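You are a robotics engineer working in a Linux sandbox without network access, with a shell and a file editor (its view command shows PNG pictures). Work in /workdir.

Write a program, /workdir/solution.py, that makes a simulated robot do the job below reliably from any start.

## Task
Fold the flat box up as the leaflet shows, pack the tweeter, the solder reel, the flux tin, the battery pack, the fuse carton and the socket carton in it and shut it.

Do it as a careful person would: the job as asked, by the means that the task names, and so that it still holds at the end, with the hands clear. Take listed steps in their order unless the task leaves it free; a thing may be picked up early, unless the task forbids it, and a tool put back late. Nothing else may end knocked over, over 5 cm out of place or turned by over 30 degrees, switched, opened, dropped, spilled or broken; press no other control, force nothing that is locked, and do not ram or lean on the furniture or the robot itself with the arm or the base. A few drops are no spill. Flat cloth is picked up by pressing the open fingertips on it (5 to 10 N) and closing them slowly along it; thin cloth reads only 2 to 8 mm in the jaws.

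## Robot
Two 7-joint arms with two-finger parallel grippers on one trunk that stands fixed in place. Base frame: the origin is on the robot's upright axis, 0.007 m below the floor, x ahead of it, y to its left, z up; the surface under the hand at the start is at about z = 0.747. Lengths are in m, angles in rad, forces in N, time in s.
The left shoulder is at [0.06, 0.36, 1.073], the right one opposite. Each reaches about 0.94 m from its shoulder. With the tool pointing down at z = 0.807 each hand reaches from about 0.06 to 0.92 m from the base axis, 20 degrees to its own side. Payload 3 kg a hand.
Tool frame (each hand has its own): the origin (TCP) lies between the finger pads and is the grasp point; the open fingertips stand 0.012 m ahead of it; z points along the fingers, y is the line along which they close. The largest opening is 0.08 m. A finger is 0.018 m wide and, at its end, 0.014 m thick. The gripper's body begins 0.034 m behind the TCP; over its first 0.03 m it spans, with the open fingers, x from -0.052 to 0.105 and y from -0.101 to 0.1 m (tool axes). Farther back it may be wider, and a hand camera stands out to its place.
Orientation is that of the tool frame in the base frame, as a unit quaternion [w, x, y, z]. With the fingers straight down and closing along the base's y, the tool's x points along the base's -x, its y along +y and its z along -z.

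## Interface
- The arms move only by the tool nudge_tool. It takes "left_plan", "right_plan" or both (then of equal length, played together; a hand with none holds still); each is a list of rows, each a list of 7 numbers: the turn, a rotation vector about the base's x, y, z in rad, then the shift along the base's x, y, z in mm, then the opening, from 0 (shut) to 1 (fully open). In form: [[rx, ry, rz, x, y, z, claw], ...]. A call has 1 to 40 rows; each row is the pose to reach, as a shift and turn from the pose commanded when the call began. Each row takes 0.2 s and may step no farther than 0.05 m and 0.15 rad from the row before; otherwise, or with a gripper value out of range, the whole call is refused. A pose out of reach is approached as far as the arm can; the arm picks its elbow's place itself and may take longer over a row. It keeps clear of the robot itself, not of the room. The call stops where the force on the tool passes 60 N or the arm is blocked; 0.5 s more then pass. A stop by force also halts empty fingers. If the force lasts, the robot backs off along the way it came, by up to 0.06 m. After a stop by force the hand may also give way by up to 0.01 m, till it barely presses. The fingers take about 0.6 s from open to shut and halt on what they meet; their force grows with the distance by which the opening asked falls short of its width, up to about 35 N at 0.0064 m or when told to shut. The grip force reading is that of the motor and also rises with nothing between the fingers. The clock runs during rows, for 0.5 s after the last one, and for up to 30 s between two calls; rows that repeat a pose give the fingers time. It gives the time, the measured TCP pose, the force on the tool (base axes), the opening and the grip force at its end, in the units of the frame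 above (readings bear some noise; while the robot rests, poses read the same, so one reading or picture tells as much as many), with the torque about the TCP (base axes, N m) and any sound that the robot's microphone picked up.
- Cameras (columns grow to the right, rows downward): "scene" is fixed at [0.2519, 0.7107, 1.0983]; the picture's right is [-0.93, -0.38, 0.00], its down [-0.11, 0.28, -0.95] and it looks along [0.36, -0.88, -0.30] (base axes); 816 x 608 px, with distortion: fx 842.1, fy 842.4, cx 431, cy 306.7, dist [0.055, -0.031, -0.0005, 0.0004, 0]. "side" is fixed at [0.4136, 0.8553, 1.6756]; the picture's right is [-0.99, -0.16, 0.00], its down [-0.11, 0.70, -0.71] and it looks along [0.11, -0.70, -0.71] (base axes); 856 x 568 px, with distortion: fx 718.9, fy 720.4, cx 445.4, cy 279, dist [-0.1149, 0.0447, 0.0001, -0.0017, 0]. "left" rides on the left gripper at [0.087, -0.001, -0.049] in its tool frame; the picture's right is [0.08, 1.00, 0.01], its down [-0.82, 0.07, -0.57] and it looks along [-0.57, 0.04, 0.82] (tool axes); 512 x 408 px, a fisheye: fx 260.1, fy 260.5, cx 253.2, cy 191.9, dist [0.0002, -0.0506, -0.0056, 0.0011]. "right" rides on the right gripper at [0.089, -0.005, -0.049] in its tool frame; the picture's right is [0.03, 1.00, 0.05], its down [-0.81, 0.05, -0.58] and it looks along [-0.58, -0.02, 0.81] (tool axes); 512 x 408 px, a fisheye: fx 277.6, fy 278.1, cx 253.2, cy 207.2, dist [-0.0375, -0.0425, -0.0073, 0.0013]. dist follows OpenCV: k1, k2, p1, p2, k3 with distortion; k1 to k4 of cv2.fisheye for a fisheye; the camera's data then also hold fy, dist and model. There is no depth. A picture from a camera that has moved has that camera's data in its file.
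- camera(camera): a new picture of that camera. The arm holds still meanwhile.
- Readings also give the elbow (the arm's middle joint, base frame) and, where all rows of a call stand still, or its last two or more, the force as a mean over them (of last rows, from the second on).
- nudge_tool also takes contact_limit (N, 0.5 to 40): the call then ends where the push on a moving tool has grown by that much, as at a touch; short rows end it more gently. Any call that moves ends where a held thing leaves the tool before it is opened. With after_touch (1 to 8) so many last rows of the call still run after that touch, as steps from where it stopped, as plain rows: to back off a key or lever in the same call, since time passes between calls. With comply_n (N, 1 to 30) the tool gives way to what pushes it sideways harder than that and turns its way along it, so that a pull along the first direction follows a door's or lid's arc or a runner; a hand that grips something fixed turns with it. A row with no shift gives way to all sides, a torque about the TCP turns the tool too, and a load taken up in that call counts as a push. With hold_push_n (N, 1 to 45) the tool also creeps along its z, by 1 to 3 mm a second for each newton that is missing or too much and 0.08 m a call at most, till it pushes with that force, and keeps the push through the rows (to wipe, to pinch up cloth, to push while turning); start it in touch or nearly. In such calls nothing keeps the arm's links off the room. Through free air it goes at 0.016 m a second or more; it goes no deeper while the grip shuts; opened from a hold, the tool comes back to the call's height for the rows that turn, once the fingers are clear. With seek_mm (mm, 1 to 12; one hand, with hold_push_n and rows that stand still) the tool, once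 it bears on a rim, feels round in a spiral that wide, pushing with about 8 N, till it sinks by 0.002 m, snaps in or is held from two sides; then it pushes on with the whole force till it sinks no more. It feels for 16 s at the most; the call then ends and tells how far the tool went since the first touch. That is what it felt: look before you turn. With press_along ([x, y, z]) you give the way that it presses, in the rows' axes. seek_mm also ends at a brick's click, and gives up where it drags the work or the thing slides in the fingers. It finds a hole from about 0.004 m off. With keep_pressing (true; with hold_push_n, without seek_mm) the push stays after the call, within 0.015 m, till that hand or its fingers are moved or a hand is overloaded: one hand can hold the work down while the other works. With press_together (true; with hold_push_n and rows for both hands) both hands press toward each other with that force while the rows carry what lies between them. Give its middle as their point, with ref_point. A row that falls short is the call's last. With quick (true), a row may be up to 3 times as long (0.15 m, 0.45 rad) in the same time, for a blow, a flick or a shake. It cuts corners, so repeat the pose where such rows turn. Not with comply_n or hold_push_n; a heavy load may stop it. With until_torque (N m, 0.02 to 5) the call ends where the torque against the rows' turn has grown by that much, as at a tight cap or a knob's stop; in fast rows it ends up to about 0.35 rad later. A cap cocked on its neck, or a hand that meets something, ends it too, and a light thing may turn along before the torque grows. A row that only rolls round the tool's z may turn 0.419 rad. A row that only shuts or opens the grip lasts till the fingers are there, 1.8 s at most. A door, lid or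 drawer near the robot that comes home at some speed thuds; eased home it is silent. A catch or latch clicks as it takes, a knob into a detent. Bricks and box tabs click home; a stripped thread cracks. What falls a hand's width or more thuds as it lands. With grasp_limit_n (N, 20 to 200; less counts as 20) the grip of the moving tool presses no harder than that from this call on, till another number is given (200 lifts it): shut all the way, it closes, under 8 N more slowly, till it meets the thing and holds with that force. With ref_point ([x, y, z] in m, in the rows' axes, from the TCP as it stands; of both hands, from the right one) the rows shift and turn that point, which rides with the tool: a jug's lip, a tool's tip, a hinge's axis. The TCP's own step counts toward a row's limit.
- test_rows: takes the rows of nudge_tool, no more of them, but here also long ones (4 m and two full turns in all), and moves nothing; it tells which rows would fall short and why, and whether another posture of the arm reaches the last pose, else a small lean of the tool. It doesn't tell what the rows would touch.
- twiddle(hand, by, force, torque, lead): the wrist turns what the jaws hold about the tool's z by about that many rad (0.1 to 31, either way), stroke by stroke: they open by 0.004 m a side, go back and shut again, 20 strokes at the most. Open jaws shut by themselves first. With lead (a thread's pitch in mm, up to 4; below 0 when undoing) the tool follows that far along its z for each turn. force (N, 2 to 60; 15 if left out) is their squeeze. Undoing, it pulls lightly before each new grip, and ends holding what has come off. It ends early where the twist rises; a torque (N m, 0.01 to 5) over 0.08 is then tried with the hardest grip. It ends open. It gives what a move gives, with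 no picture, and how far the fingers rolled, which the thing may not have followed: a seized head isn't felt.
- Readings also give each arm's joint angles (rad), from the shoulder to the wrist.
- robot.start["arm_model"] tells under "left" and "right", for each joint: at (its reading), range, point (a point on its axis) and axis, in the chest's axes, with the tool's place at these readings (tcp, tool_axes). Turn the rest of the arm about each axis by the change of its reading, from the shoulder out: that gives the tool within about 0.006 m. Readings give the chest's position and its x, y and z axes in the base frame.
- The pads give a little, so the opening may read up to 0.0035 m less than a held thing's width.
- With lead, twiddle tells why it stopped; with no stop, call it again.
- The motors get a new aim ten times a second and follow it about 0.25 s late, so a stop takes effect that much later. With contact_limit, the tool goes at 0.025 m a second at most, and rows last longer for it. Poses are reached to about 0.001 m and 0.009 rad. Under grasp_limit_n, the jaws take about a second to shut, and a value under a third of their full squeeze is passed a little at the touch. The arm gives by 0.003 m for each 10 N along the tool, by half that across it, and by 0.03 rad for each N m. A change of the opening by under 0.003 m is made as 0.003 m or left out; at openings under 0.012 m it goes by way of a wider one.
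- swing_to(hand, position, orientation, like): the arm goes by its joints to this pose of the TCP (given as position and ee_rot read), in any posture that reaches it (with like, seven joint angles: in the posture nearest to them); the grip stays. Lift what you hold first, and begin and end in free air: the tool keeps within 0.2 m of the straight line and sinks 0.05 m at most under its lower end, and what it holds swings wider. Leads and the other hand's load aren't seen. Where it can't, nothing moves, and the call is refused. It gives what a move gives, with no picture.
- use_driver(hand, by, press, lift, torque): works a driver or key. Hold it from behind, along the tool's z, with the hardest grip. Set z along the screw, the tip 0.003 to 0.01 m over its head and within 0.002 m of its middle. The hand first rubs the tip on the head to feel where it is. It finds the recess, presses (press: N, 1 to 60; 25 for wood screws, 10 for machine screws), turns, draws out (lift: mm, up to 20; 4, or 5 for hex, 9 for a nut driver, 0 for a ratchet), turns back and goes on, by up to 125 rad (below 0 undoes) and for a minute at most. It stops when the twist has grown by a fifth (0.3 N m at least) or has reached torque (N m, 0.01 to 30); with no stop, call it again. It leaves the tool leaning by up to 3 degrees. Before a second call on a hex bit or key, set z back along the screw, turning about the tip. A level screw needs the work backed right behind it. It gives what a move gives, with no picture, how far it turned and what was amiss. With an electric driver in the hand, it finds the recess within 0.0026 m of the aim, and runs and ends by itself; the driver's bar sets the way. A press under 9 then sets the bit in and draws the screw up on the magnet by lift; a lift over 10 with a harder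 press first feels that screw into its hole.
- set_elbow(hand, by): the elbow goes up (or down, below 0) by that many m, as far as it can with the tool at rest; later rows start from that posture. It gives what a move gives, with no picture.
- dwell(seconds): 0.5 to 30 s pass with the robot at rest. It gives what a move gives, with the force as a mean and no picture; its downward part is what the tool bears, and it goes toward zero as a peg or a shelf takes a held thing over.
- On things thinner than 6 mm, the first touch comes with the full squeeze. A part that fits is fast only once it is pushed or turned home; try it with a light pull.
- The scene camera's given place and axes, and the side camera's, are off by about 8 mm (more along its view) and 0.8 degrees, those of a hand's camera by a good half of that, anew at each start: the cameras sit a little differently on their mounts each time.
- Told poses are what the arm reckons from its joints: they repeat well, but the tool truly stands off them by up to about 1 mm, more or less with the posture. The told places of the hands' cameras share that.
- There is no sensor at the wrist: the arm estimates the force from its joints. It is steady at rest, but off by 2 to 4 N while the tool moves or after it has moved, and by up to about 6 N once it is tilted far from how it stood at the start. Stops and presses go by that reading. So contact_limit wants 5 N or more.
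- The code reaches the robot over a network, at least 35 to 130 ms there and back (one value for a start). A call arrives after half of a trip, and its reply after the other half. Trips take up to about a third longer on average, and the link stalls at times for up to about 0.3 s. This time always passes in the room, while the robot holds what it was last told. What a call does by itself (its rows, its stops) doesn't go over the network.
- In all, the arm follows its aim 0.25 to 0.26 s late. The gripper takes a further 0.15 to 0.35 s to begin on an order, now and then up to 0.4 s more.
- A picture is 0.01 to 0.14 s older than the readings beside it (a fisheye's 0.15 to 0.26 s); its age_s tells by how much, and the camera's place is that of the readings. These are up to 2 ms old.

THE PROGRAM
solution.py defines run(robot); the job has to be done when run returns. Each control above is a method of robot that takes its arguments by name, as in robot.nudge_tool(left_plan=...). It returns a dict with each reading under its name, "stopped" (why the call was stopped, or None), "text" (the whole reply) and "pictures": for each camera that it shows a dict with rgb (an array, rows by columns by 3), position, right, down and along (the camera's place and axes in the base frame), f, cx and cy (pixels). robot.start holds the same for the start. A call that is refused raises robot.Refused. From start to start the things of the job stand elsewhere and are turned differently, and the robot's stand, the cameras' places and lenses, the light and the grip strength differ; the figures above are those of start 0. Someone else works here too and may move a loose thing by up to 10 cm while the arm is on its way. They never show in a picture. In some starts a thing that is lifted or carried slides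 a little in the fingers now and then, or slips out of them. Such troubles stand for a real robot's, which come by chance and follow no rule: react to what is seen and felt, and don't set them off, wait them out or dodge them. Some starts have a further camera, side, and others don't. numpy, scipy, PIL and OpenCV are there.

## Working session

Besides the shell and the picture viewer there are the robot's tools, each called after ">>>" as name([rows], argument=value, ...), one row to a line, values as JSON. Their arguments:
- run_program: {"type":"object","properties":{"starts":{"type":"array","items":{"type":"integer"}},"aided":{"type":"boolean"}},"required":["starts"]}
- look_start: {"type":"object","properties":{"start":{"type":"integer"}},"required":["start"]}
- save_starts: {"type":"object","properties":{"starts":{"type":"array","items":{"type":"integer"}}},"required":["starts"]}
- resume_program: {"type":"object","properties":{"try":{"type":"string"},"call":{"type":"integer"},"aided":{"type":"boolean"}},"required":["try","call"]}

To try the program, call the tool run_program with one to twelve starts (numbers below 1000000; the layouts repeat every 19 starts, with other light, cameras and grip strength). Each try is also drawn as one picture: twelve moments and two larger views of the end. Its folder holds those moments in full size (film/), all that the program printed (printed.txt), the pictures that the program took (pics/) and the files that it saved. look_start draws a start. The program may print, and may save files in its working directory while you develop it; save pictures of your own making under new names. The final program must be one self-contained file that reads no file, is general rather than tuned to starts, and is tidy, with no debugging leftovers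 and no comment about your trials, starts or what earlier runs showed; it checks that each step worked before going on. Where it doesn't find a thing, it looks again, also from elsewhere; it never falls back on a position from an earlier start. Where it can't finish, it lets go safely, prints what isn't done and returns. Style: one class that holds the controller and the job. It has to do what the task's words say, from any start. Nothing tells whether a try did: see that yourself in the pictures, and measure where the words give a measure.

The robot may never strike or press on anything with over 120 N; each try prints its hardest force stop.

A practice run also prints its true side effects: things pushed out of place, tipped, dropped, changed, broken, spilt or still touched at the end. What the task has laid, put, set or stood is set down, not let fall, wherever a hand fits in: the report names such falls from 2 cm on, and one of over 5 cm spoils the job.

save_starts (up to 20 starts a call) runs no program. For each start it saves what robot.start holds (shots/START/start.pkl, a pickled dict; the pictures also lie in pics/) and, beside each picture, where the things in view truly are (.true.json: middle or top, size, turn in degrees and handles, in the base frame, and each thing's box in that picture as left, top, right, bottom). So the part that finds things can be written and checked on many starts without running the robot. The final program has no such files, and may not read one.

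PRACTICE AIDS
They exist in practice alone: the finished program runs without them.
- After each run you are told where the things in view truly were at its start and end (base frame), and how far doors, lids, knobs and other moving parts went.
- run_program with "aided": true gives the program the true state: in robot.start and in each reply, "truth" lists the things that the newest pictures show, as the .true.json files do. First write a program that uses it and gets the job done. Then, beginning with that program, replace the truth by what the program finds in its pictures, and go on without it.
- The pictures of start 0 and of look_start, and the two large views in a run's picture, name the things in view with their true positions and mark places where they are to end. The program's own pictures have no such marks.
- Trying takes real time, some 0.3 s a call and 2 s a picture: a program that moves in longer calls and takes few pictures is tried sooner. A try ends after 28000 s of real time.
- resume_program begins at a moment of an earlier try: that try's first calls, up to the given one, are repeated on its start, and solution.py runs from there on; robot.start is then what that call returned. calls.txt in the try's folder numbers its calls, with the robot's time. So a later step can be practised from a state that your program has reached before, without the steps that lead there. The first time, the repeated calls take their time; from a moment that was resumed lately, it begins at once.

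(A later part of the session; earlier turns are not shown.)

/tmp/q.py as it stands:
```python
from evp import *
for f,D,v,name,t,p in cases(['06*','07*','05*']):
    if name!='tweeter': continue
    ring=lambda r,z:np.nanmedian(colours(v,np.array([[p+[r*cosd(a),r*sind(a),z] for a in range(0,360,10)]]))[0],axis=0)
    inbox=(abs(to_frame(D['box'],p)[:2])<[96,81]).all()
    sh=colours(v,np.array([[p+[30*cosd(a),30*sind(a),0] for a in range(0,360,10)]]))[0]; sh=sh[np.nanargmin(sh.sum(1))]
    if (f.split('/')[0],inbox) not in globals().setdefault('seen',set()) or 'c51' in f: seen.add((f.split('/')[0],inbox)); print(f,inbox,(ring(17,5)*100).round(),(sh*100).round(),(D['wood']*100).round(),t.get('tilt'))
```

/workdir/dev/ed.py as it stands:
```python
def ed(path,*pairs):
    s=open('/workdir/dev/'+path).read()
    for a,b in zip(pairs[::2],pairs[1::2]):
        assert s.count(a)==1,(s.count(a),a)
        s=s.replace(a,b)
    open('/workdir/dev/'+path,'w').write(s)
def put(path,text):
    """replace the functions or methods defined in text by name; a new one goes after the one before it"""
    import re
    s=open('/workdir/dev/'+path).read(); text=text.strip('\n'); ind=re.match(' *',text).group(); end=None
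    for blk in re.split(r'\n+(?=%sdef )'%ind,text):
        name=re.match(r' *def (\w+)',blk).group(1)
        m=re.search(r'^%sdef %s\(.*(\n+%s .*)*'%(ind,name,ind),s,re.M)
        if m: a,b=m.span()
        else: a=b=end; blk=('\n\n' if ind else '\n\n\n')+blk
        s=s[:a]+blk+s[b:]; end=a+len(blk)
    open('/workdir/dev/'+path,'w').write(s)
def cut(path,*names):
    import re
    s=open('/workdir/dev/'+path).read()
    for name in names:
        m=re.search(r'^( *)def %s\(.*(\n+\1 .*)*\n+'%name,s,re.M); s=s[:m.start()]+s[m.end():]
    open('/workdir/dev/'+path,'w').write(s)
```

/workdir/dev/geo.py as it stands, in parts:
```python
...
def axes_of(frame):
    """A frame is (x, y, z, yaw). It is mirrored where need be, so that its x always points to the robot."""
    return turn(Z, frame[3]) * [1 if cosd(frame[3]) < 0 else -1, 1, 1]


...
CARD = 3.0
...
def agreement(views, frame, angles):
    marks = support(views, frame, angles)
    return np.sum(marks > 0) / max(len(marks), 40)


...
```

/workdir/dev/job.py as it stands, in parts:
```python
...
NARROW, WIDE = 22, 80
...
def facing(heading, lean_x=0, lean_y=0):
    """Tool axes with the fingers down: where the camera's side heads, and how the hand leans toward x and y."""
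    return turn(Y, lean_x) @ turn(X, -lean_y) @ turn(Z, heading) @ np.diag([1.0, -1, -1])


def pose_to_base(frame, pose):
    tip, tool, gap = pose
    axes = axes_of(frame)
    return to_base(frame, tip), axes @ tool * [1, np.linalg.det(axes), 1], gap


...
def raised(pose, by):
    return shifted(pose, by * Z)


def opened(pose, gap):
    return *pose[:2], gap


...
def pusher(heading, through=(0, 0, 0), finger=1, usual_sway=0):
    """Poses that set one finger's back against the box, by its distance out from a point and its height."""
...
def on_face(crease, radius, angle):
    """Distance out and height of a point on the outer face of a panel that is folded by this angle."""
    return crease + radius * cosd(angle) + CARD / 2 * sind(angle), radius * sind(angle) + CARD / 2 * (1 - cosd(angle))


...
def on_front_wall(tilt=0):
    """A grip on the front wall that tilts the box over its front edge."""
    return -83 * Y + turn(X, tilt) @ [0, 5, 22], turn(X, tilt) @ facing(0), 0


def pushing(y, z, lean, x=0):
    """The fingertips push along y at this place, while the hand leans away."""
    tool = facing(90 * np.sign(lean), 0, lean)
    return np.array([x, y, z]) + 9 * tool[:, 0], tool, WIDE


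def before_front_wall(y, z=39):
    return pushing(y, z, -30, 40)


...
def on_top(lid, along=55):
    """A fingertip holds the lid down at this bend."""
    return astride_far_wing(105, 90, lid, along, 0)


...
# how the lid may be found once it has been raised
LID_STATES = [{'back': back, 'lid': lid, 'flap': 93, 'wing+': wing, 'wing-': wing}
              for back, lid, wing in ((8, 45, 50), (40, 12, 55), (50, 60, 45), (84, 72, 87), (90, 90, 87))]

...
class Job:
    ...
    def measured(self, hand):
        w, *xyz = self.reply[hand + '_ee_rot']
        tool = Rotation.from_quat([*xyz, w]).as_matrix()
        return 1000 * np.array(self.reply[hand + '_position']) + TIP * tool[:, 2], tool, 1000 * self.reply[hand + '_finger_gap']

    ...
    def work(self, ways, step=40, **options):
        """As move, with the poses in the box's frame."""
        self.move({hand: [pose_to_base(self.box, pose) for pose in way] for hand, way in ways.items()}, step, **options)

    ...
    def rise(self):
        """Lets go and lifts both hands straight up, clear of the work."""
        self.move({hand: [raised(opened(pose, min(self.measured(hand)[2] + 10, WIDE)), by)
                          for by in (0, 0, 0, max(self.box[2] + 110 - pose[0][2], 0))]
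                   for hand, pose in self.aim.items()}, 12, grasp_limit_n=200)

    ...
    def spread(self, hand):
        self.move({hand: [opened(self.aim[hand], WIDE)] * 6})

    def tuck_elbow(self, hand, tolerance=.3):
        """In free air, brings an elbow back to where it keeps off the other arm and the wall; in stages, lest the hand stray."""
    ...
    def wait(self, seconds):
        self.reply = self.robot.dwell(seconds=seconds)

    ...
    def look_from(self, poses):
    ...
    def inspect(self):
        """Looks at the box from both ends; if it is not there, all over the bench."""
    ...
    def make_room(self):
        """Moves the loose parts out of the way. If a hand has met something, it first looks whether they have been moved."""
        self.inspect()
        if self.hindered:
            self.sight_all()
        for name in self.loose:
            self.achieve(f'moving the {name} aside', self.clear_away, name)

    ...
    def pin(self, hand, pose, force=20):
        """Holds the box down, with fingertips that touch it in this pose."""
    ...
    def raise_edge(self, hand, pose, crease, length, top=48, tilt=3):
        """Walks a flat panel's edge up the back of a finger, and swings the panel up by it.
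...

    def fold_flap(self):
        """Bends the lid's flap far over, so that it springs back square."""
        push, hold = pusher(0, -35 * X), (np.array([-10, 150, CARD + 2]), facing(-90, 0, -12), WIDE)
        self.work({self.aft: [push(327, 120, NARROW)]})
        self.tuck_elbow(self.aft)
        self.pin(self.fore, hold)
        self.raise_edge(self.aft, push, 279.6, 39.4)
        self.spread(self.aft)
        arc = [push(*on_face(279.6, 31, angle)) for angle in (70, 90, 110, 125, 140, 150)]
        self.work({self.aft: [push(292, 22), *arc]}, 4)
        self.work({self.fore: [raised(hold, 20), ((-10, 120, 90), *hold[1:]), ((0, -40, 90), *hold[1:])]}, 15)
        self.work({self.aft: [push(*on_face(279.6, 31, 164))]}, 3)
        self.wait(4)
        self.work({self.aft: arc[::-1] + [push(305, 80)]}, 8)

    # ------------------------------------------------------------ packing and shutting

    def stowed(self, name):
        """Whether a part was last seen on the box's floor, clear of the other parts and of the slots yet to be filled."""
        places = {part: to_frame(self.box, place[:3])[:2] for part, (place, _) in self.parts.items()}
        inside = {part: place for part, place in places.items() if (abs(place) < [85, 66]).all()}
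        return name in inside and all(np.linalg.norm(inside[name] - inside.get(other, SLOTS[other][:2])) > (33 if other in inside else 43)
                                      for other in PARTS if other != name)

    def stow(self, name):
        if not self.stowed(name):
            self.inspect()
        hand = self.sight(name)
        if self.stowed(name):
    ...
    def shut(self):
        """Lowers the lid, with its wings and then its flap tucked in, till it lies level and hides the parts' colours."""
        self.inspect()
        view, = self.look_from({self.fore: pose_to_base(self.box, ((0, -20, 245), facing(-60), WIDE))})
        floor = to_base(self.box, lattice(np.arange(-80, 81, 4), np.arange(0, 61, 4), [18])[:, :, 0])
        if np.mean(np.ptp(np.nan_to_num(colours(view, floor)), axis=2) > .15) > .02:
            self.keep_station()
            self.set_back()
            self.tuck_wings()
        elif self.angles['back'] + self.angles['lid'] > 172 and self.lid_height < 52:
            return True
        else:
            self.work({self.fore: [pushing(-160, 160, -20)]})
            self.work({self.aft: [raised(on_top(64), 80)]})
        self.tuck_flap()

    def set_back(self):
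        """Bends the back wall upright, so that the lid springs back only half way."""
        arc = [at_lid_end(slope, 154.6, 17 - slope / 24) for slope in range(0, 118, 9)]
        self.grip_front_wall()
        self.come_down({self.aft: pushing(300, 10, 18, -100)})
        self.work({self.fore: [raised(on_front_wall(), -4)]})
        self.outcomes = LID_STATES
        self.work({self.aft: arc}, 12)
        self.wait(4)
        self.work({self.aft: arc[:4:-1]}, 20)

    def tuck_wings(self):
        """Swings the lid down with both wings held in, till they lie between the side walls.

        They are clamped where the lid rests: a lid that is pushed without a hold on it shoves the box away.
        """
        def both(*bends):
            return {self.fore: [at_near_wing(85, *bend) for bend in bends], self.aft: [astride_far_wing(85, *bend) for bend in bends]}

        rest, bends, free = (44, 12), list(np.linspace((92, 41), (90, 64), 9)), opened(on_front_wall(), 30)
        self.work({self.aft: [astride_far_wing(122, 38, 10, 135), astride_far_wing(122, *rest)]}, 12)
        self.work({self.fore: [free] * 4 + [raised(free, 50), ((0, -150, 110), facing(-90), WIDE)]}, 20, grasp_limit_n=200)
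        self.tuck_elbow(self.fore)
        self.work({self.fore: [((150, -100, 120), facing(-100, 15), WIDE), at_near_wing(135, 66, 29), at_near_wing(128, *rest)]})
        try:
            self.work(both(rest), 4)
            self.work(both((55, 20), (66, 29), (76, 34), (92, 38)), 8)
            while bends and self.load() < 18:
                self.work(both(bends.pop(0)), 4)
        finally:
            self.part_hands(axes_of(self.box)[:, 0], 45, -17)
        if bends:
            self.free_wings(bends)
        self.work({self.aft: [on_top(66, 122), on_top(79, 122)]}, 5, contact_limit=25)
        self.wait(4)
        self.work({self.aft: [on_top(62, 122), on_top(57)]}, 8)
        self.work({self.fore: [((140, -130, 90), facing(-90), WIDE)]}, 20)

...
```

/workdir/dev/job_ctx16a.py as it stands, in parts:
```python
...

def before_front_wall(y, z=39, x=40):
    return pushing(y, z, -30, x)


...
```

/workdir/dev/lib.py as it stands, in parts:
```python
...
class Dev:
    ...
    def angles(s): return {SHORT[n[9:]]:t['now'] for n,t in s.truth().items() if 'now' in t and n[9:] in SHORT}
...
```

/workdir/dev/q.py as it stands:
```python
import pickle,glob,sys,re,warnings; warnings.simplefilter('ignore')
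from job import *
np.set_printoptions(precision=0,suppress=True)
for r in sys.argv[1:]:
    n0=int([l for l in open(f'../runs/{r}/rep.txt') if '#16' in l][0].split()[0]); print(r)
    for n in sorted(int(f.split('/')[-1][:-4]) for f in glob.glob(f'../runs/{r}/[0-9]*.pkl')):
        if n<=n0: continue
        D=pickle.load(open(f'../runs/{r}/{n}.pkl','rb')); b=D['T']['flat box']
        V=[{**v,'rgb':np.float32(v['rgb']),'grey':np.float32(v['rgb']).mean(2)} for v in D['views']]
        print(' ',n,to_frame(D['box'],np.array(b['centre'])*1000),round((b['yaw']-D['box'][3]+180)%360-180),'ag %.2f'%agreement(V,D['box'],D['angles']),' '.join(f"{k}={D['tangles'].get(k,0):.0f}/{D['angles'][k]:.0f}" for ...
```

View /workdir/dev/a.png

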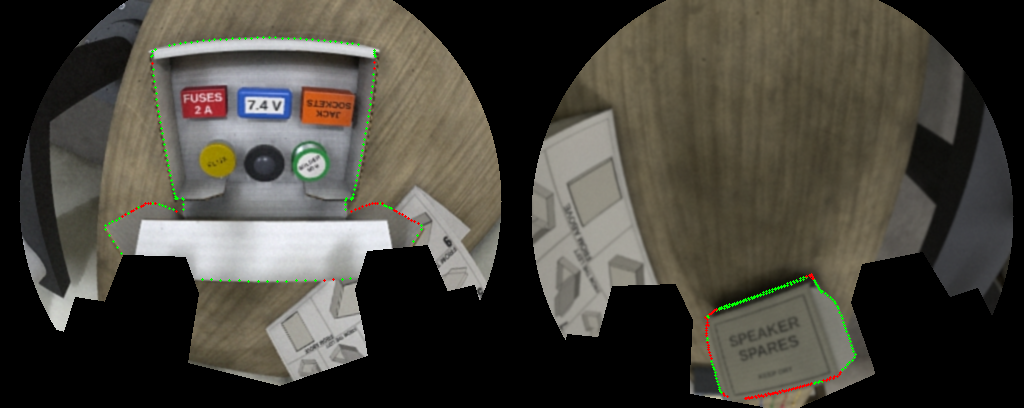

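```bash
cd /workdir/dev; python - <<'EOF'
from ed import *
ed('job.py','''        self.inspect()
        view, = self.look_from({self.fore: pose_to_base(self.box, ((0, -20, 245)''','''        self.inspect()
        level = self.angles['back'] + self.angles['lid'] > 172 and agreement(self.views, self.box, self.angles) > .82
        view, = self.look_from({self.fore: pose_to_base(self.box, ((0, -20, 245)''',
"elif self.angles['back'] + self.angles['lid'] > 172 and self.lid_height < 52:","elif level and self.lid_height < 52:",
"axis=2) > .15) > .02:","axis=2) > .15) > .02 or self.angles['back'] < 60:",
"        rest, bends, free = (44, 12), list(np.linspace((92, 41), (90, 64), 9)), opened(on_front_wall(), 30)\n",
'''        rest, free = (44, max(12, self.angles['lid'] - 3)), opened(on_front_wall(), 30)
        swing = [bend for bend in ((55, 20), (66, 29), (76, 34)) if sum(bend) > sum(rest)] + [(92, 38)]
        bends = list(np.linspace((92, 41), (90, 64), 9))
''',
'''        try:
            self.work(both(rest), 4)
            self.work(both((55, 20), (66, 29), (76, 34), (92, 38)), 8)
''','''        try:
            slack = clamping()
            self.work(both(rest), 4)
            if clamping() < slack + 5:
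                raise RuntimeError('the wings were missed')
            self.work(both(*swing), 8)
''',
'''for bend in bends]}

        rest,''','''for bend in bends]}

        def clamping():
            return np.subtract(self.reply[self.fore + '_contact_force'], self.reply[self.aft + '_contact_force']) @ axes_of(self.box)[:, 0]

        rest,''')
EOF
sed -i 's/s\/raise_lid\/rl\//s\/set_back\/sb\//' H; python -c "import job"
```

```text
(no output)
```

>>> run_program(starts=[62,84,25,46], aided=true)

```text
start 62: the program ran to its end; ended at 2541 s after 1459 calls; force stops 1, the hardest at 60 N; side effects: none; picture: runs/135_start62/film.png
truly, at the start (base frame, m): flat box middle [0.532, 0.061, 0.736], turned -176.0 degrees; tweeter middle [0.587, 0.359, 0.745], turned 160.0 degrees; flat box inside top [0.532, 0.059, 0.738], turned -176.0 degrees; solder reel middle [0.679, -0.215, 0.745], turned 140.0 degrees; flux tin middle [0.504, 0.292, 0.744], turned -41.0 degrees; battery pack middle [0.394, -0.275, 0.742], turned -67.0 degrees; fuse carton middle [0.61, 0.291, 0.744], turned -178.0 degrees; socket carton middle [0.552, -0.312, 0.744], turned 127.0 degrees; flat box inner wall middle [0.521, 0.216, 0.736], turned to 0.0 degrees (shut 90.0, open 0.0); flat box wall top middle [0.523, 0.191, 0.736], turned to -0.0 degrees (shut 90.0, open 0.0); flat box front wall middle [0.525, 0.165, 0.736], turned to -0.0 degrees (shut 90.0, open 0.0); flat box left front ear middle [0.643, 0.176, 0.736], turned to -0.0 degrees (shut 90.0, open 0.0); flat box lid middle [0.546, -0.142, 0.736], turned to 0.0 degrees (shut 90.0, open 0.0); flat box lid flap middle [0.553, -0.236, 0.736], turned to 0.0 degrees (shut 90.0, open 0.0); flat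 box left lid wing middle [0.655, -0.137, 0.736], turned to 0.0 degrees (shut 90.0, open 0.0); flat box back wall middle [0.539, -0.043, 0.736], turned to -0.0 degrees (shut 90.0, open 0.0)
truly, at the end (base frame, m): flat box middle [0.497, 0.259, 0.736], turned -160.0 degrees; tweeter middle [0.515, 0.209, 0.748], turned 180.0 degrees; flat box inside top [0.498, 0.257, 0.738], turned -160.0 degrees; solder reel middle [0.553, 0.239, 0.748], turned 109.0 degrees; flux tin middle [0.466, 0.191, 0.747], turned 21.0 degrees; battery pack middle [0.49, 0.271, 0.745], turned 20.0 degrees; fuse carton middle [0.435, 0.256, 0.747], turned -159.0 degrees; socket carton middle [0.544, 0.294, 0.747], turned -160.0 degrees; flat box left lid wing middle [0.587, 0.284, 0.801], turned to 86.9 degrees (shut 90.0, open 0.0); flat box lid middle [0.503, 0.242, 0.815], turned to 69.9 degrees (shut 90.0, open 0.0); flat box left side middle [0.588, 0.293, 0.759], turned to 89.2 degrees (shut 90.0, open 0.0); flat box lid flap middle [0.477, 0.313, 0.832], turned to 93.7 degrees (shut 90.0, open 0.0); flat box left back ear middle [0.591, 0.21, 0.759], turned to 89.1 degrees (shut 90.0, open 0.0); flat box left front ear middle [0.534, 0.356, 0.759], turned to 89.6 degrees (shut 90.0, open 0.0); flat box back wall middle [0.526, 0.18, 0.759], turned to 83.8 degrees (shut 90.0, open 0.0); flat box wall top middle [0.47, 0.333, 0.781], turned to 85.4 degrees (shut 90.0, open 0.0)
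truly, parts that move: flat box inner wall turns from 90 (shut) to 0 (open) degrees: 0 at the start, 0 to 110.5 on the way, 93.7 at the end; flat box wall top turns from 90 (shut) to 0 (open) degrees: -0 at the start, -0 to 98.9 on the way, 85.4 at the end; flat box front wall turns from 90 (shut) to 0 (open) degrees: -0 at the start, -0.5 to 94.1 on the way, 89.4 at the end; flat box left front ear turns from 90 (shut) to 0 (open) degrees: -0 at the start, -5.7 to 139.2 on the way, 89.6 at the end; flat box lid turns from 90 (shut) to 0 (open) degrees: 0 at the start, -0.3 to 93.2 on the way, 69.9 at the end; flat box lid flap turns from 90 (shut) to 0 (open) degrees: 0 at the start, 0 to 159.6 on the way, 93.7 at the end; flat box left lid wing turns from 90 (shut) to 0 (open) degrees: 0 at the start, 0 to 104.4 on the way, 86.9 at the end; flat box back wall turns from 90 (shut) to 0 (open) degrees: -0 at the start, -0.1 to 88.3 on the way, 83.8 at the end
[ 307.  -520.   734.9  180. ] [419.   30.  734.9 180. ]
Setback in folding the near side: stopped in row 1 (right hand): the force on the tool passed its limit at 60 N (the readings are from after the stop); the commanded pose is now the measured one
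Setback in shutting the lid: out of reach
shutting the lid

start 84: the program ran to its end; ended at 3351 s after 1683 calls; force stops 1, the hardest at 60 N; side effects: none; picture: runs/135_start84/film.png
truly, at the start (base frame, m): flat box middle [0.703, -0.104, 0.742], turned 169.0 degrees; tweeter middle [0.631, 0.235, 0.752], turned 167.0 degrees; flat box inside top [0.703, -0.105, 0.744], turned 169.0 degrees; solder reel middle [0.512, -0.144, 0.75], turned -46.0 degrees; flux tin middle [0.809, 0.163, 0.75], turned -119.0 degrees; battery pack middle [0.541, 0.021, 0.749], turned 165.0 degrees; fuse carton middle [0.91, -0.404, 0.751], turned -100.0 degrees; socket carton middle [0.65, -0.462, 0.751], turned -39.0 degrees; flat box right front ear middle [0.606, 0.023, 0.742], turned to -0.0 degrees (shut 90.0, open 0.0); yellow jack plug middle [0.572, 0.372, 0.748], turned 165.0 degrees; flat box right lid wing middle [0.558, -0.287, 0.742], turned to 0.0 degrees (shut 90.0, open 0.0); flat box inner wall middle [0.732, 0.049, 0.742], turned to 0.0 degrees (shut 90.0, open 0.0); flat box wall top middle [0.727, 0.024, 0.742], turned to -0.0 degrees (shut 90.0, open 0.0); flat box front wall middle [0.722, -0.001, 0.742], turned to -0.0 degrees (shut 90.0, open 0.0); flat box lid flap middle [0.649, -0.397, 0.742], turned to 0.0 degrees (shut 90.0, open 0.0); flat box right side middle [0.586, -0.082, 0.742], turned to 0.0 degrees (shut 90.0, open 0.0)
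truly, at the end (base frame, m): flat box middle [0.564, 0.054, 0.742], turned 178.0 degrees; tweeter middle [0.562, 0.014, 0.755], turned 177.0 degrees; flat box inside top [0.564, 0.053, 0.744], turned 178.0 degrees; solder reel middle [0.611, 0.018, 0.753], turned -114.0 degrees; flux tin middle [0.513, 0.017, 0.753], turned -96.0 degrees; battery pack middle [0.562, 0.077, 0.752], turned 178.0 degrees; fuse carton middle [0.507, 0.081, 0.754], turned -2.0 degrees; socket carton middle [0.62, 0.077, 0.754], turned -2.0 degrees; flat box left lid wing middle [0.656, 0.047, 0.769], turned to 87.5 degrees (shut 90.0, open 0.0); flat box lid middle [0.563, 0.048, 0.786], turned to 92.9 degrees (shut 90.0, open 0.0); flat box left side middle [0.66, 0.051, 0.765], turned to 89.3 degrees (shut 90.0, open 0.0); flat box left front ear middle [0.635, 0.13, 0.765], turned to 89.6 degrees (shut 90.0, open 0.0); flat box wall top middle [0.567, 0.133, 0.788], turned to 85.2 degrees (shut 90.0, open 0.0); flat box lid flap middle [0.566, 0.123, 0.767], turned to 93.3 degrees (shut 90.0, open 0.0); flat box inner wall middle [0.567, 0.129, 0.766], turned to 93.9 degrees (shut 90.0, open 0.0); flat box left back ear middle [0.632, -0.027, 0.765], turned to 89.4 degrees (shut 90.0, open 0.0)
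truly, parts that move: flat box right front ear turns from 90 (shut) to 0 (open) degrees: -0 at the start, -6.2 to 141.8 on the way, 89.6 at the end; flat box right lid wing turns from 90 (shut) to 0 (open) degrees: 0 at the start, 0 to 113.8 on the way, 87.5 at the end; flat box inner wall turns from 90 (shut) to 0 (open) degrees: 0 at the start, 0 to 109.2 on the way, 93.9 at the end; flat box wall top turns from 90 (shut) to 0 (open) degrees: -0 at the start, -0 to 99 on the way, 85.2 at the end; flat box front wall turns from 90 (shut) to 0 (open) degrees: -0 at the start, -0 to 94.2 on the way, 89.4 at the end; flat box lid flap turns from 90 (shut) to 0 (open) degrees: 0 at the start, 0 to 158.3 on the way, 93.3 at the end; flat box right side turns from 90 (shut) to 0 (open) degrees: 0 at the start, 0 to 140.1 on the way, 89 at the end; flat box right back ear turns from 90 (shut) to 0 (open) degrees: 0 at the start, -6.2 to 160.3 on the way, 89.5 at the end
[ 426.7 -641.5  741.2  176. ] [560.9  20.  741.2 176. ]
Setback in packing the battery pack: stopped in row 6 (left hand): the force on the tool passed its limit at 60 N (the readings are from after the stop); the commanded pose is now the measured one
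shutting the lid

start 25: the program ran to its end; ended at 2549 s after 1407 calls; force stops 0; side effects: none; picture: runs/135_start25/film.png
truly, at the start (base frame, m): flat box middle [0.477, -0.091, 0.751], turned 160.0 degrees; tweeter middle [0.518, -0.49, 0.761], turned -19.0 degrees; flat box inside top [0.476, -0.092, 0.753], turned 160.0 degrees; solder reel middle [0.521, 0.14, 0.759], turned 51.0 degrees; flux tin middle [0.355, -0.452, 0.758], turned -35.0 degrees; battery pack middle [0.656, 0.144, 0.758], turned -45.0 degrees; fuse carton middle [0.471, 0.292, 0.759], turned -41.0 degrees; socket carton middle [0.631, -0.309, 0.76], turned 160.0 degrees; flat box left lid wing middle [0.508, -0.322, 0.751], turned to 0.0 degrees (shut 90.0, open 0.0); flat box left back ear middle [0.552, -0.229, 0.751], turned to 0.0 degrees (shut 90.0, open 0.0); flat box lid middle [0.406, -0.281, 0.751], turned to -0.0 degrees (shut 90.0, open 0.0); flat box back wall middle [0.441, -0.188, 0.751], turned to -0.0 degrees (shut 90.0, open 0.0); flat box left side middle [0.588, -0.132, 0.751], turned to 0.0 degrees (shut 90.0, open 0.0); flat box lid flap middle [0.374, -0.37, 0.751], turned to 0.0 degrees (shut 90.0, open 0.0); flat box inner wall middle [0.53, 0.055, 0.751], turned to 0.0 degrees (shut 90.0, open 0.0); flat box wall top middle [0.522, 0.032, 0.751], turned to -0.0 degrees (shut 90.0, open 0.0)
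truly, at the end (base frame, m): flat box middle [0.496, 0.033, 0.751], turned 176.0 degrees; flat box inside top [0.496, 0.032, 0.753], turned 176.0 degrees; solder reel middle [0.541, -0.009, 0.762], turned 40.0 degrees; battery pack middle [0.494, 0.054, 0.761], turned -4.0 degrees; fuse carton middle [0.438, 0.059, 0.762], turned -4.0 degrees; socket carton middle [0.556, 0.051, 0.763], turned 176.0 degrees; flat box lid middle [0.495, 0.028, 0.795], turned to 91.9 degrees (shut 90.0, open 0.0); flat box wall top middle [0.501, 0.112, 0.796], turned to 87.4 degrees (shut 90.0, open 0.0); flat box lid flap middle [0.501, 0.102, 0.776], turned to 94.4 degrees (shut 90.0, open 0.0); flat box inner wall middle [0.501, 0.108, 0.774], turned to 91.7 degrees (shut 90.0, open 0.0); flat box front wall middle [0.502, 0.115, 0.774], turned to 89.3 degrees (shut 90.0, open 0.0); flat box right lid wing middle [0.403, 0.037, 0.778], turned to 87.5 degrees (shut 90.0, open 0.0); flat box left lid wing middle [0.588, 0.024, 0.778], turned to 87.5 degrees (shut 90.0, open 0.0); flat box right front ear middle [0.433, 0.117, 0.774], turned to 89.6 degrees (shut 90.0, open 0.0); flat box left front ear middle [0.569, 0.107, 0.774], turned to 89.6 degrees (shut 90.0, open 0.0); flat box right side middle [0.399, 0.04, 0.774], turned to 89.2 degrees (shut 90.0, open 0.0)
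truly, parts that move: flat box left lid wing turns from 90 (shut) to 0 (open) degrees: 0 at the start, 0 to 107.8 on the way, 87.5 at the end; flat box left back ear turns from 90 (shut) to 0 (open) degrees: 0 at the start, -9.6 to 156.1 on the way, 89.9 at the end; flat box lid turns from 90 (shut) to 0 (open) degrees: -0 at the start, -0.1 to 91.9 on the way, 91.9 at the end; flat box back wall turns from 90 (shut) to 0 (open) degrees: -0 at the start, -0.1 to 88.7 on the way, 88.7 at the end; flat box left side turns from 90 (shut) to 0 (open) degrees: 0 at the start, 0 to 141.4 on the way, 89.2 at the end; flat box lid flap turns from 90 (shut) to 0 (open) degrees: 0 at the start, 0 to 160.6 on the way, 94.4 at the end; flat box inner wall turns from 90 (shut) to 0 (open) degrees: 0 at the start, 0 to 109.4 on the way, 91.7 at the end; flat box wall top turns from 90 (shut) to 0 (open) degrees: -0 at the start, -0 to 98.8 on the way, 87.4 at the end
[ 286.4 -583.6  749.8  176. ] [429.3  30.  749.8 176. ]

start 46: the program ran to its end; ended at 3541 s after 1894 calls; force stops 0; side effects: none; picture: runs/135_start46/film.png
truly, at the start (base frame, m): flat box middle [0.703, -0.104, 0.742], turned 169.0 degrees; tweeter middle [0.631, 0.235, 0.752], turned 167.0 degrees; flat box inside top [0.703, -0.105, 0.744], turned 169.0 degrees; solder reel middle [0.512, -0.144, 0.75], turned -46.0 degrees; flux tin middle [0.809, 0.163, 0.75], turned -119.0 degrees; battery pack middle [0.541, 0.021, 0.749], turned 165.0 degrees; fuse carton middle [0.91, -0.404, 0.751], turned -100.0 degrees; socket carton middle [0.65, -0.462, 0.751], turned -39.0 degrees; flat box right front ear middle [0.606, 0.023, 0.742], turned to -0.0 degrees (shut 90.0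, open 0.0); flat box right side middle [0.586, -0.082, 0.742], turned to 0.0 degrees (shut 90.0, open 0.0); flat box inner wall middle [0.732, 0.049, 0.742], turned to 0.0 degrees (shut 90.0, open 0.0); flat box wall top middle [0.727, 0.024, 0.742], turned to -0.0 degrees (shut 90.0, open 0.0); flat box front wall middle [0.722, -0.001, 0.742], turned to -0.0 degrees (shut 90.0, open 0.0); flat box right lid wing middle [0.558, -0.287, 0.742], turned to 0.0 degrees (shut 90.0, open 0.0); flat box right back ear middle [0.567, -0.184, 0.742], turned to 0.0 degrees (shut 90.0, open 0.0); flat box lid middle [0.666, -0.304, 0.742], turned to 0.0 degrees (shut 90.0, open 0.0)
truly, at the end (base frame, m): flat box middle [0.574, 0.025, 0.742], turned 177.0 degrees; tweeter middle [0.57, -0.019, 0.755], turned 178.0 degrees; flat box inside top [0.574, 0.023, 0.744], turned 177.0 degrees; solder reel middle [0.619, -0.017, 0.753], turned -114.0 degrees; flux tin middle [0.52, -0.015, 0.753], turned -97.0 degrees; battery pack middle [0.571, 0.046, 0.752], turned 177.0 degrees; fuse carton middle [0.517, 0.048, 0.754], turned 178.0 degrees; socket carton middle [0.628, 0.044, 0.754], turned -3.0 degrees; flat box lid middle [0.574, 0.02, 0.786], turned to 90.9 degrees (shut 90.0, open 0.0); flat box wall top middle [0.579, 0.103, 0.788], turned to 81.7 degrees (shut 90.0, open 0.0); flat box lid flap middle [0.578, 0.094, 0.767], turned to 94.1 degrees (shut 90.0, open 0.0); flat box inner wall middle [0.578, 0.099, 0.766], turned to 97.2 degrees (shut 90.0, open 0.0); flat box front wall middle [0.579, 0.107, 0.765], turned to 89.4 degrees (shut 90.0, open 0.0); flat box left lid wing middle [0.667, 0.017, 0.769], turned to 87.5 degrees (shut 90.0, open 0.0); flat box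 right lid wing middle [0.481, 0.028, 0.769], turned to 87.5 degrees (shut 90.0, open 0.0); flat box left front ear middle [0.647, 0.099, 0.765], turned to 89.6 degrees (shut 90.0, open 0.0)
truly, parts that move: flat box right front ear turns from 90 (shut) to 0 (open) degrees: -0 at the start, -10.6 to 140.3 on the way, 89.6 at the end; flat box right side turns from 90 (shut) to 0 (open) degrees: 0 at the start, 0 to 141.7 on the way, 89.5 at the end; flat box inner wall turns from 90 (shut) to 0 (open) degrees: 0 at the start, 0 to 109.5 on the way, 97.2 at the end; flat box wall top turns from 90 (shut) to 0 (open) degrees: -0 at the start, -0.1 to 98.3 on the way, 81.7 at the end; flat box front wall turns from 90 (shut) to 0 (open) degrees: -0 at the start, -0 to 94 on the way, 89.4 at the end; flat box right lid wing turns from 90 (shut) to 0 (open) degrees: 0 at the start, 0 to 119.3 on the way, 87.5 at the end; flat box right back ear turns from 90 (shut) to 0 (open) degrees: 0 at the start, -10.8 to 160.2 on the way, 92.6 at the end; flat box lid turns from 90 (shut) to 0 (open) degrees: 0 at the start, 0 to 90.9 on the way, 90.9 at the end
[ 426.7 -641.5  741.1  176. ] [560.9  20.  741.1 176. ]
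Carrying the battery pack: stopped in row 6 (left hand): the force on the tool changed by as much as was asked; the commanded pose now lies on the row's line, as far along as the tool got
```

```bash
cd /workdir/dev; ./H 135_start62 104 24 | sed 's/ g[0-9]*//g' | cut -d' ' -f2-; python q.py 135_start62 135_start84 135_start25 135_start46 | sed 's/flap.* h/h/'
```

```text
sb:930 l[-1 -77 22] f[1 0 10] r[-100 234 113] f[-1 -2 -2] b[1 2 1]
tw:946 l[-1 -77 22] f[3 1 10] r[-89 214 125] f[-1 1 -5] b[1 2 1] li=10 ba=43
tw:946 l[-1 -77 22] f[1 2 8] r[-85 182 135] f[0 2 -4] b[0 2 1] ba=45
tw:947 l[0 -150 110] f[1 1 0] b[1 2 1]
tw:949 l[177 157 122] f[1 0 -2] b[1 1 1]
tw:952 l[137 158 123] f[8 -1 0] r[-52 184 135] f[-9 2 -4] b[7 1 1] w-=88 w+=115
tw:955 l[136 77 143] f[9 0 6] r[-52 106 161] f[-8 1 -6] b[8 -23 1] y2 li=22 w-=92 ba=58
tw:955 l[137 -31 110] f[9 0 0] r[-52 5 138] f[-8 -1 2] b[2 -22 1] y3 li=57 w-=98 ba=68 w+=105
tw:957 l[138 -36 105] f[9 -1 0] r[-51 -1 134] f[-7 1 3] b[2 -20 1] y3 li=59
tw:957 l[138 -40 101] f[9 -2 0] r[-52 -4 131] f[-8 1 4] b[1 -18 1] y3 ba=72 be-=100
tw:957 l[138 -44 98] f[10 -2 3] r[-52 -7 128] f[-8 2 7] b[1 -16 1] y3 ba=74 w+=103 be-=112 s-=90
tw:957 l[138 -47 94] f[10 -4 3] r[-53 -10 124] f[-8 3 9] b[0 -15 1] y4 w-=100 ba=76 be-=120 s-=92
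tw:957 l[138 -52 91] f[11 -3 6] r[-53 -13 121] f[-7 2 13] b[-1 -15 1] y4 w+=100
part_hands:279 l[181 -50 87] f[-1 0 -1] r[-65 -13 112] f[1 0 -1] b[-6 -15 1] y2 w-=86 ba=82 w+=86 be-=91 s-=89
free_wings:969 l[40 -157 56] f[1 2 -1] b[-6 -18 1] y2 li=56
free_wings:971 l[40 -137 34] f[1 2 -1] b[-6 -19 1] y3
free_wings:973 r[-64 -16 108] f[0 -1 2] b[-6 -20 1] y3 ba=84
free_wings:973 r[-64 -19 103] f[1 -2 1] b[-7 -20 1] y3
free_wings:973 r[-64 -21 98] f[2 -2 2] b[-7 -21 1] y3 li=58 ba=87
free_wings:973 r[-65 -23 93] f[2 -1 1] b[-7 -21 1] y3
free_wings:971 l[40 -133 34] f[2 1 0] b[-7 -21 1] y3 ba=89
free_wings:971 l[40 -128 34] f[0 0 -1] b[-7 -21 1] y3
free_wings:971 l[41 -123 34] f[1 1 -1] b[-7 -21 1] y3
free_wings:971 l[40 -117 34] f[2 1 -2] b[-7 -21 1] y3
free_wings:971 l[40 -113 35] f[1 1 -2] b[-7 -20 1] y3
free_wings:971 l[40 -108 35] f[2 -1 -1] b[-8 -16 1] y3 ba=90
free_wings:971 l[40 -103 34] f[2 -1 -1] b[-9 -11 1] y4 li=60
free_wings:974 l[41 -143 56] f[1 1 -1] b[-9 -11 1] y4
tw:962 r[-65 -29 74] f[0 -1 1] b[-10 -12 1] y4 li=76
tw:963 b[-10 -12 1] y4
tw:964 r[-64 45 78] f[0 -2 -1] b[-9 -14 1] y4 li=62 ba=80 be-=89
tw:965 l[140 -130 90] f[0 1 0] b[-9 -16 1] y4 be+=89
tf:978 r[-66 41 75] f[1 -1 4] b[-10 -16 1] y4 li=64 ba=82
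tf:979 l[0 -148 132] f[1 1 0] b[-10 -15 1] y4
tf:981 l[0 -88 56] f[2 1 0] b[-10 -16 1] y4
tf:982 r[-66 36 64] f[2 2 12] b[-11 -14 1] y4 li=73 ba=85
tf:983 l[0 -67 55] f[2 1 -3] r[-65 36 63] f[2 1 11] b[-10 -14 1] y5 fl=132
tf:984 l[0 -225 110] f[1 2 0] b[-10 -11 1] y4 li=81 fl=94 ba=87
tf:986 r[-65 35 48] f[0 0 4] b[-11 -10 1] y4 li=91 w-=87
tf:987 b[-11 -10 1] y4
tf:986 r[-65 -31 47] f[0 -1 4] b[-10 -57 1] y4
tf:987 b[-10 -57 1] y4
rise:273 l[0 -224 110] f[1 2 1] r[-64 -31 110] f[1 0 -5] b[-10 -60 1] y4 li=70 ba=84
shut:917 l[0 -168 156] f[0 1 -1] b[1 0 1]
shut:918 r[-65 41 153] f[0 -1 -4] b[1 0 1]
tf:978 r[-65 42 73] f[0 -1 2] b[1 1 1]
tf:979 l[0 -148 132] f[2 1 0] b[2 0 1] li=71
tf:981 l[0 -88 56] f[1 1 -2] b[2 0 1]
tf:982 r[-64 37 57] f[1 -1 2] b[2 1 1] li=85 ba=86
tf:983 l[0 -68 56] f[2 -1 -1] b[1 9 1] fl=96
tf:984 l[0 -225 110] f[1 0 0] b[1 8 1] fl=94
tf:986 r[-65 35 47] f[0 -2 4] b[0 9 1] li=92 ba=88
tf:987 b[0 9 1]
tf:986 r[-65 -32 47] f[1 0 1] b[0 9 1]
tf:987 b[0 9 1]
rise:273 l[0 -225 110] f[1 1 -1] r[-65 -31 110] f[1 1 -4] b[0 9 1] li=74 ba=84
shut:917 l[0 -169 157] f[0 1 -2] b[1 1 1]
shut:918 r[-65 41 152] f[2 1 -3] b[1 1 1]
tf:978 r[-65 42 72] f[0 0 -2] b[1 1 1]
tf:979 l[0 -149 132] f[1 1 1] b[1 1 1]
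tf:981 l[0 -88 55] f[3 0 0] b[1 1 1]
tf:982 r[-65 36 58] f[-1 -1 2] b[1 1 1] li=84 ba=86
135_start62Traceback (most recent call last):
  File "/workdir/dev/q.py", line 10, in <module>
    print(' ',n,to_frame(D['box'],np.array(b['centre'])*1000),round((b['yaw']-D['box'][3]+180)%360-180),'ag %.2f'%agreement(V,D['box'],D['angles']),' '.join(f"{k}={D['tangles'].get(k,0):.0f}/{D['angles'][k]:.0f}" for k in SHUT),'h %.0f'%D['lid_height'])
                                                                                                                                                                                                                              ^^^^
NameError: name 'SHUT' is not defined
```

```bash
cd /workdir/dev; cp job.py job_ctx16b.py; sed -i 's/for k in SHUT/for k in LID_STATES[0]/' q.py; python - <<'EOF'
from ed import *
ed('job.py',"def before_front_wall(y, z=39):\n    return pushing(y, z, -30, 40)","def before_front_wall(y, z=39, x=40):\n    return pushing(y, z, -30, x)",
"'flap': 93, 'wing+': wing, 'wing-': wing}\n              for back, lid, wing in ((8, 45, 50), (40, 12, 55), (50, 60, 45), (84, 72, 87), (90, 90, 87))]",
"'flap': max(lid, 66), 'wing+': wing, 'wing-': wing}\n              for back, lid, wing in ((8, 45, 50), (40, 12, 55), (50, 60, 45), (84, 70, 87), (90, 90, 87))]",
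"pushing(300, 10, 18, -100)","pushing(315, 10, 18, -100)")
put('job.py','''
    def fold_flap(self):
        """Folds the lid's flap only so far that it will spring against the front wall, and so hold the lid shut."""
        push, hold = pusher(0, -35 * X), (np.array([-10, 150, CARD + 2]), facing(-90, 0, -12), WIDE)
        self.work({self.aft: [push(327, 120, NARROW)]})
        self.tuck_elbow(self.aft)
        self.pin(self.fore, hold)
        self.raise_edge(self.aft, push, 279.6, 39.4)
        self.spread(self.aft)
        arc = [push(*on_face(279.6, 31, angle)) for angle in (70, 90, 110, 125)]
        self.work({self.aft: [push(292, 22), *arc]}, 4)
        self.work({self.fore: [raised(hold, 20), ((-10, 120, 90), *hold[1:]), ((0, -40, 90), *hold[1:])]}, 15)
        self.work({self.aft: arc[::-1] + [push(305, 35), push(305, 80)]}, 8)

    def tuck_flap(self):
        """Pushes the box square, guides the flap in behind the front wall, and presses the lid home."""
        self.work({self.aft: [on_top(64)]}, 10)
        self.work({self.fore: [pushing(-140, 135, -20)]})
        self.tuck_elbow(self.fore)
        self.work({self.fore: [before_front_wall(y, z, 0) for y, z in ((-140, 80), (-120, 39), (-83, 39), (-120, 45), (-120, 88))]}, 8)
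        self.work({self.aft: [on_top(70)] * 2 + [on_top(79)], self.fore: [pushing(y, z, -35) for y, z in ((-90, 84), (-70, 68), (-65, 61))]}, 4)
        self.work({self.fore: [pushing(-100, 65, -35), pushing(-215, 110, -1)]}, 20)
        for way in ([on_top(92)], [on_top(72), on_top(78, 122), on_top(91, 122)]):
            self.work({self.aft: way}, 5)
            self.wait(4)
        self.lid_height = self.measured(self.aft)[0][2] - self.box[2]
        self.rise()
''')
EOF
grep -E "#1[2-6]|!" ../runs/135_start62/rep.txt | cut -c1-90;  grep -E "#13|!" ../runs/13[45]_start84/rep.txt ../runs/13[24]_start62/rep.txt | cut -c1-120
```

```text
  ! 321 spread ['stopped in row 1 (right hand): the force on the tool passed its limit at 
  ! 495 press_tabs ['heard: click, click']
671 1111s #12 0.95 b[1. 2. 1.] y0 w+=48/49
702 1168s #13 0.91 b[1. 2. 1.] y0 w-=55/54
738 1240s #14 0.96 b[2. 1. 1.] y0 fl=94/89 ba=5/3
1245 2105s #15 0.00 b[2. 0. 1.] y0 
1265 2138s #16 0.91 b[1. 2. 1.] y0 in=93/89
  ! 1457 tuck_flap ['right hand out of reach, approached as far as the arm can: row 17 (ro
../runs/134_start84/rep.txt:  ! 448 press_tabs ['heard: click, click']
../runs/134_start84/rep.txt:630 1165s #13 0.95 b[1. 2. 1.] y-0 ba=5/3 w-=58/57
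../runs/134_start84/rep.txt:  ! 1418 tuck_wings ['heard: thud, thud']
../runs/135_start84/rep.txt:  ! 535 press_tabs ['heard: click, click']
../runs/135_start84/rep.txt:793 1535s #13 0.96 b[1. 1. 1.] y1 ba=6/2 w-=58/57
../runs/135_start84/rep.txt:  ! 907 lower ['stopped in row 6 (left hand): the force on the tool passed its limit at 60 N
../runs/132_start62/rep.txt:  ! 416 fold_ear ['the left wrist leant on something, up to 19 N']
../runs/132_start62/rep.txt:  ! 417 fold_ear ['the left wrist leant on something, up to 18 N']
../runs/132_start62/rep.txt:  ! 418 fold_ear ['the left wrist leant on something, up to 14 N']
../runs/132_start62/rep.txt:  ! 480 press_tabs ['heard: click, click']
../runs/132_start62/rep.txt:683 1110s #13 0.89 b[2. 1. 1.] y-0 w-=55/54
../runs/134_start62/rep.txt:  ! 472 press_tabs ['heard: click, click']
../runs/134_start62/rep.txt:684 1133s #13 0.92 b[1. 2. 1.] y0 w-=53/53
```

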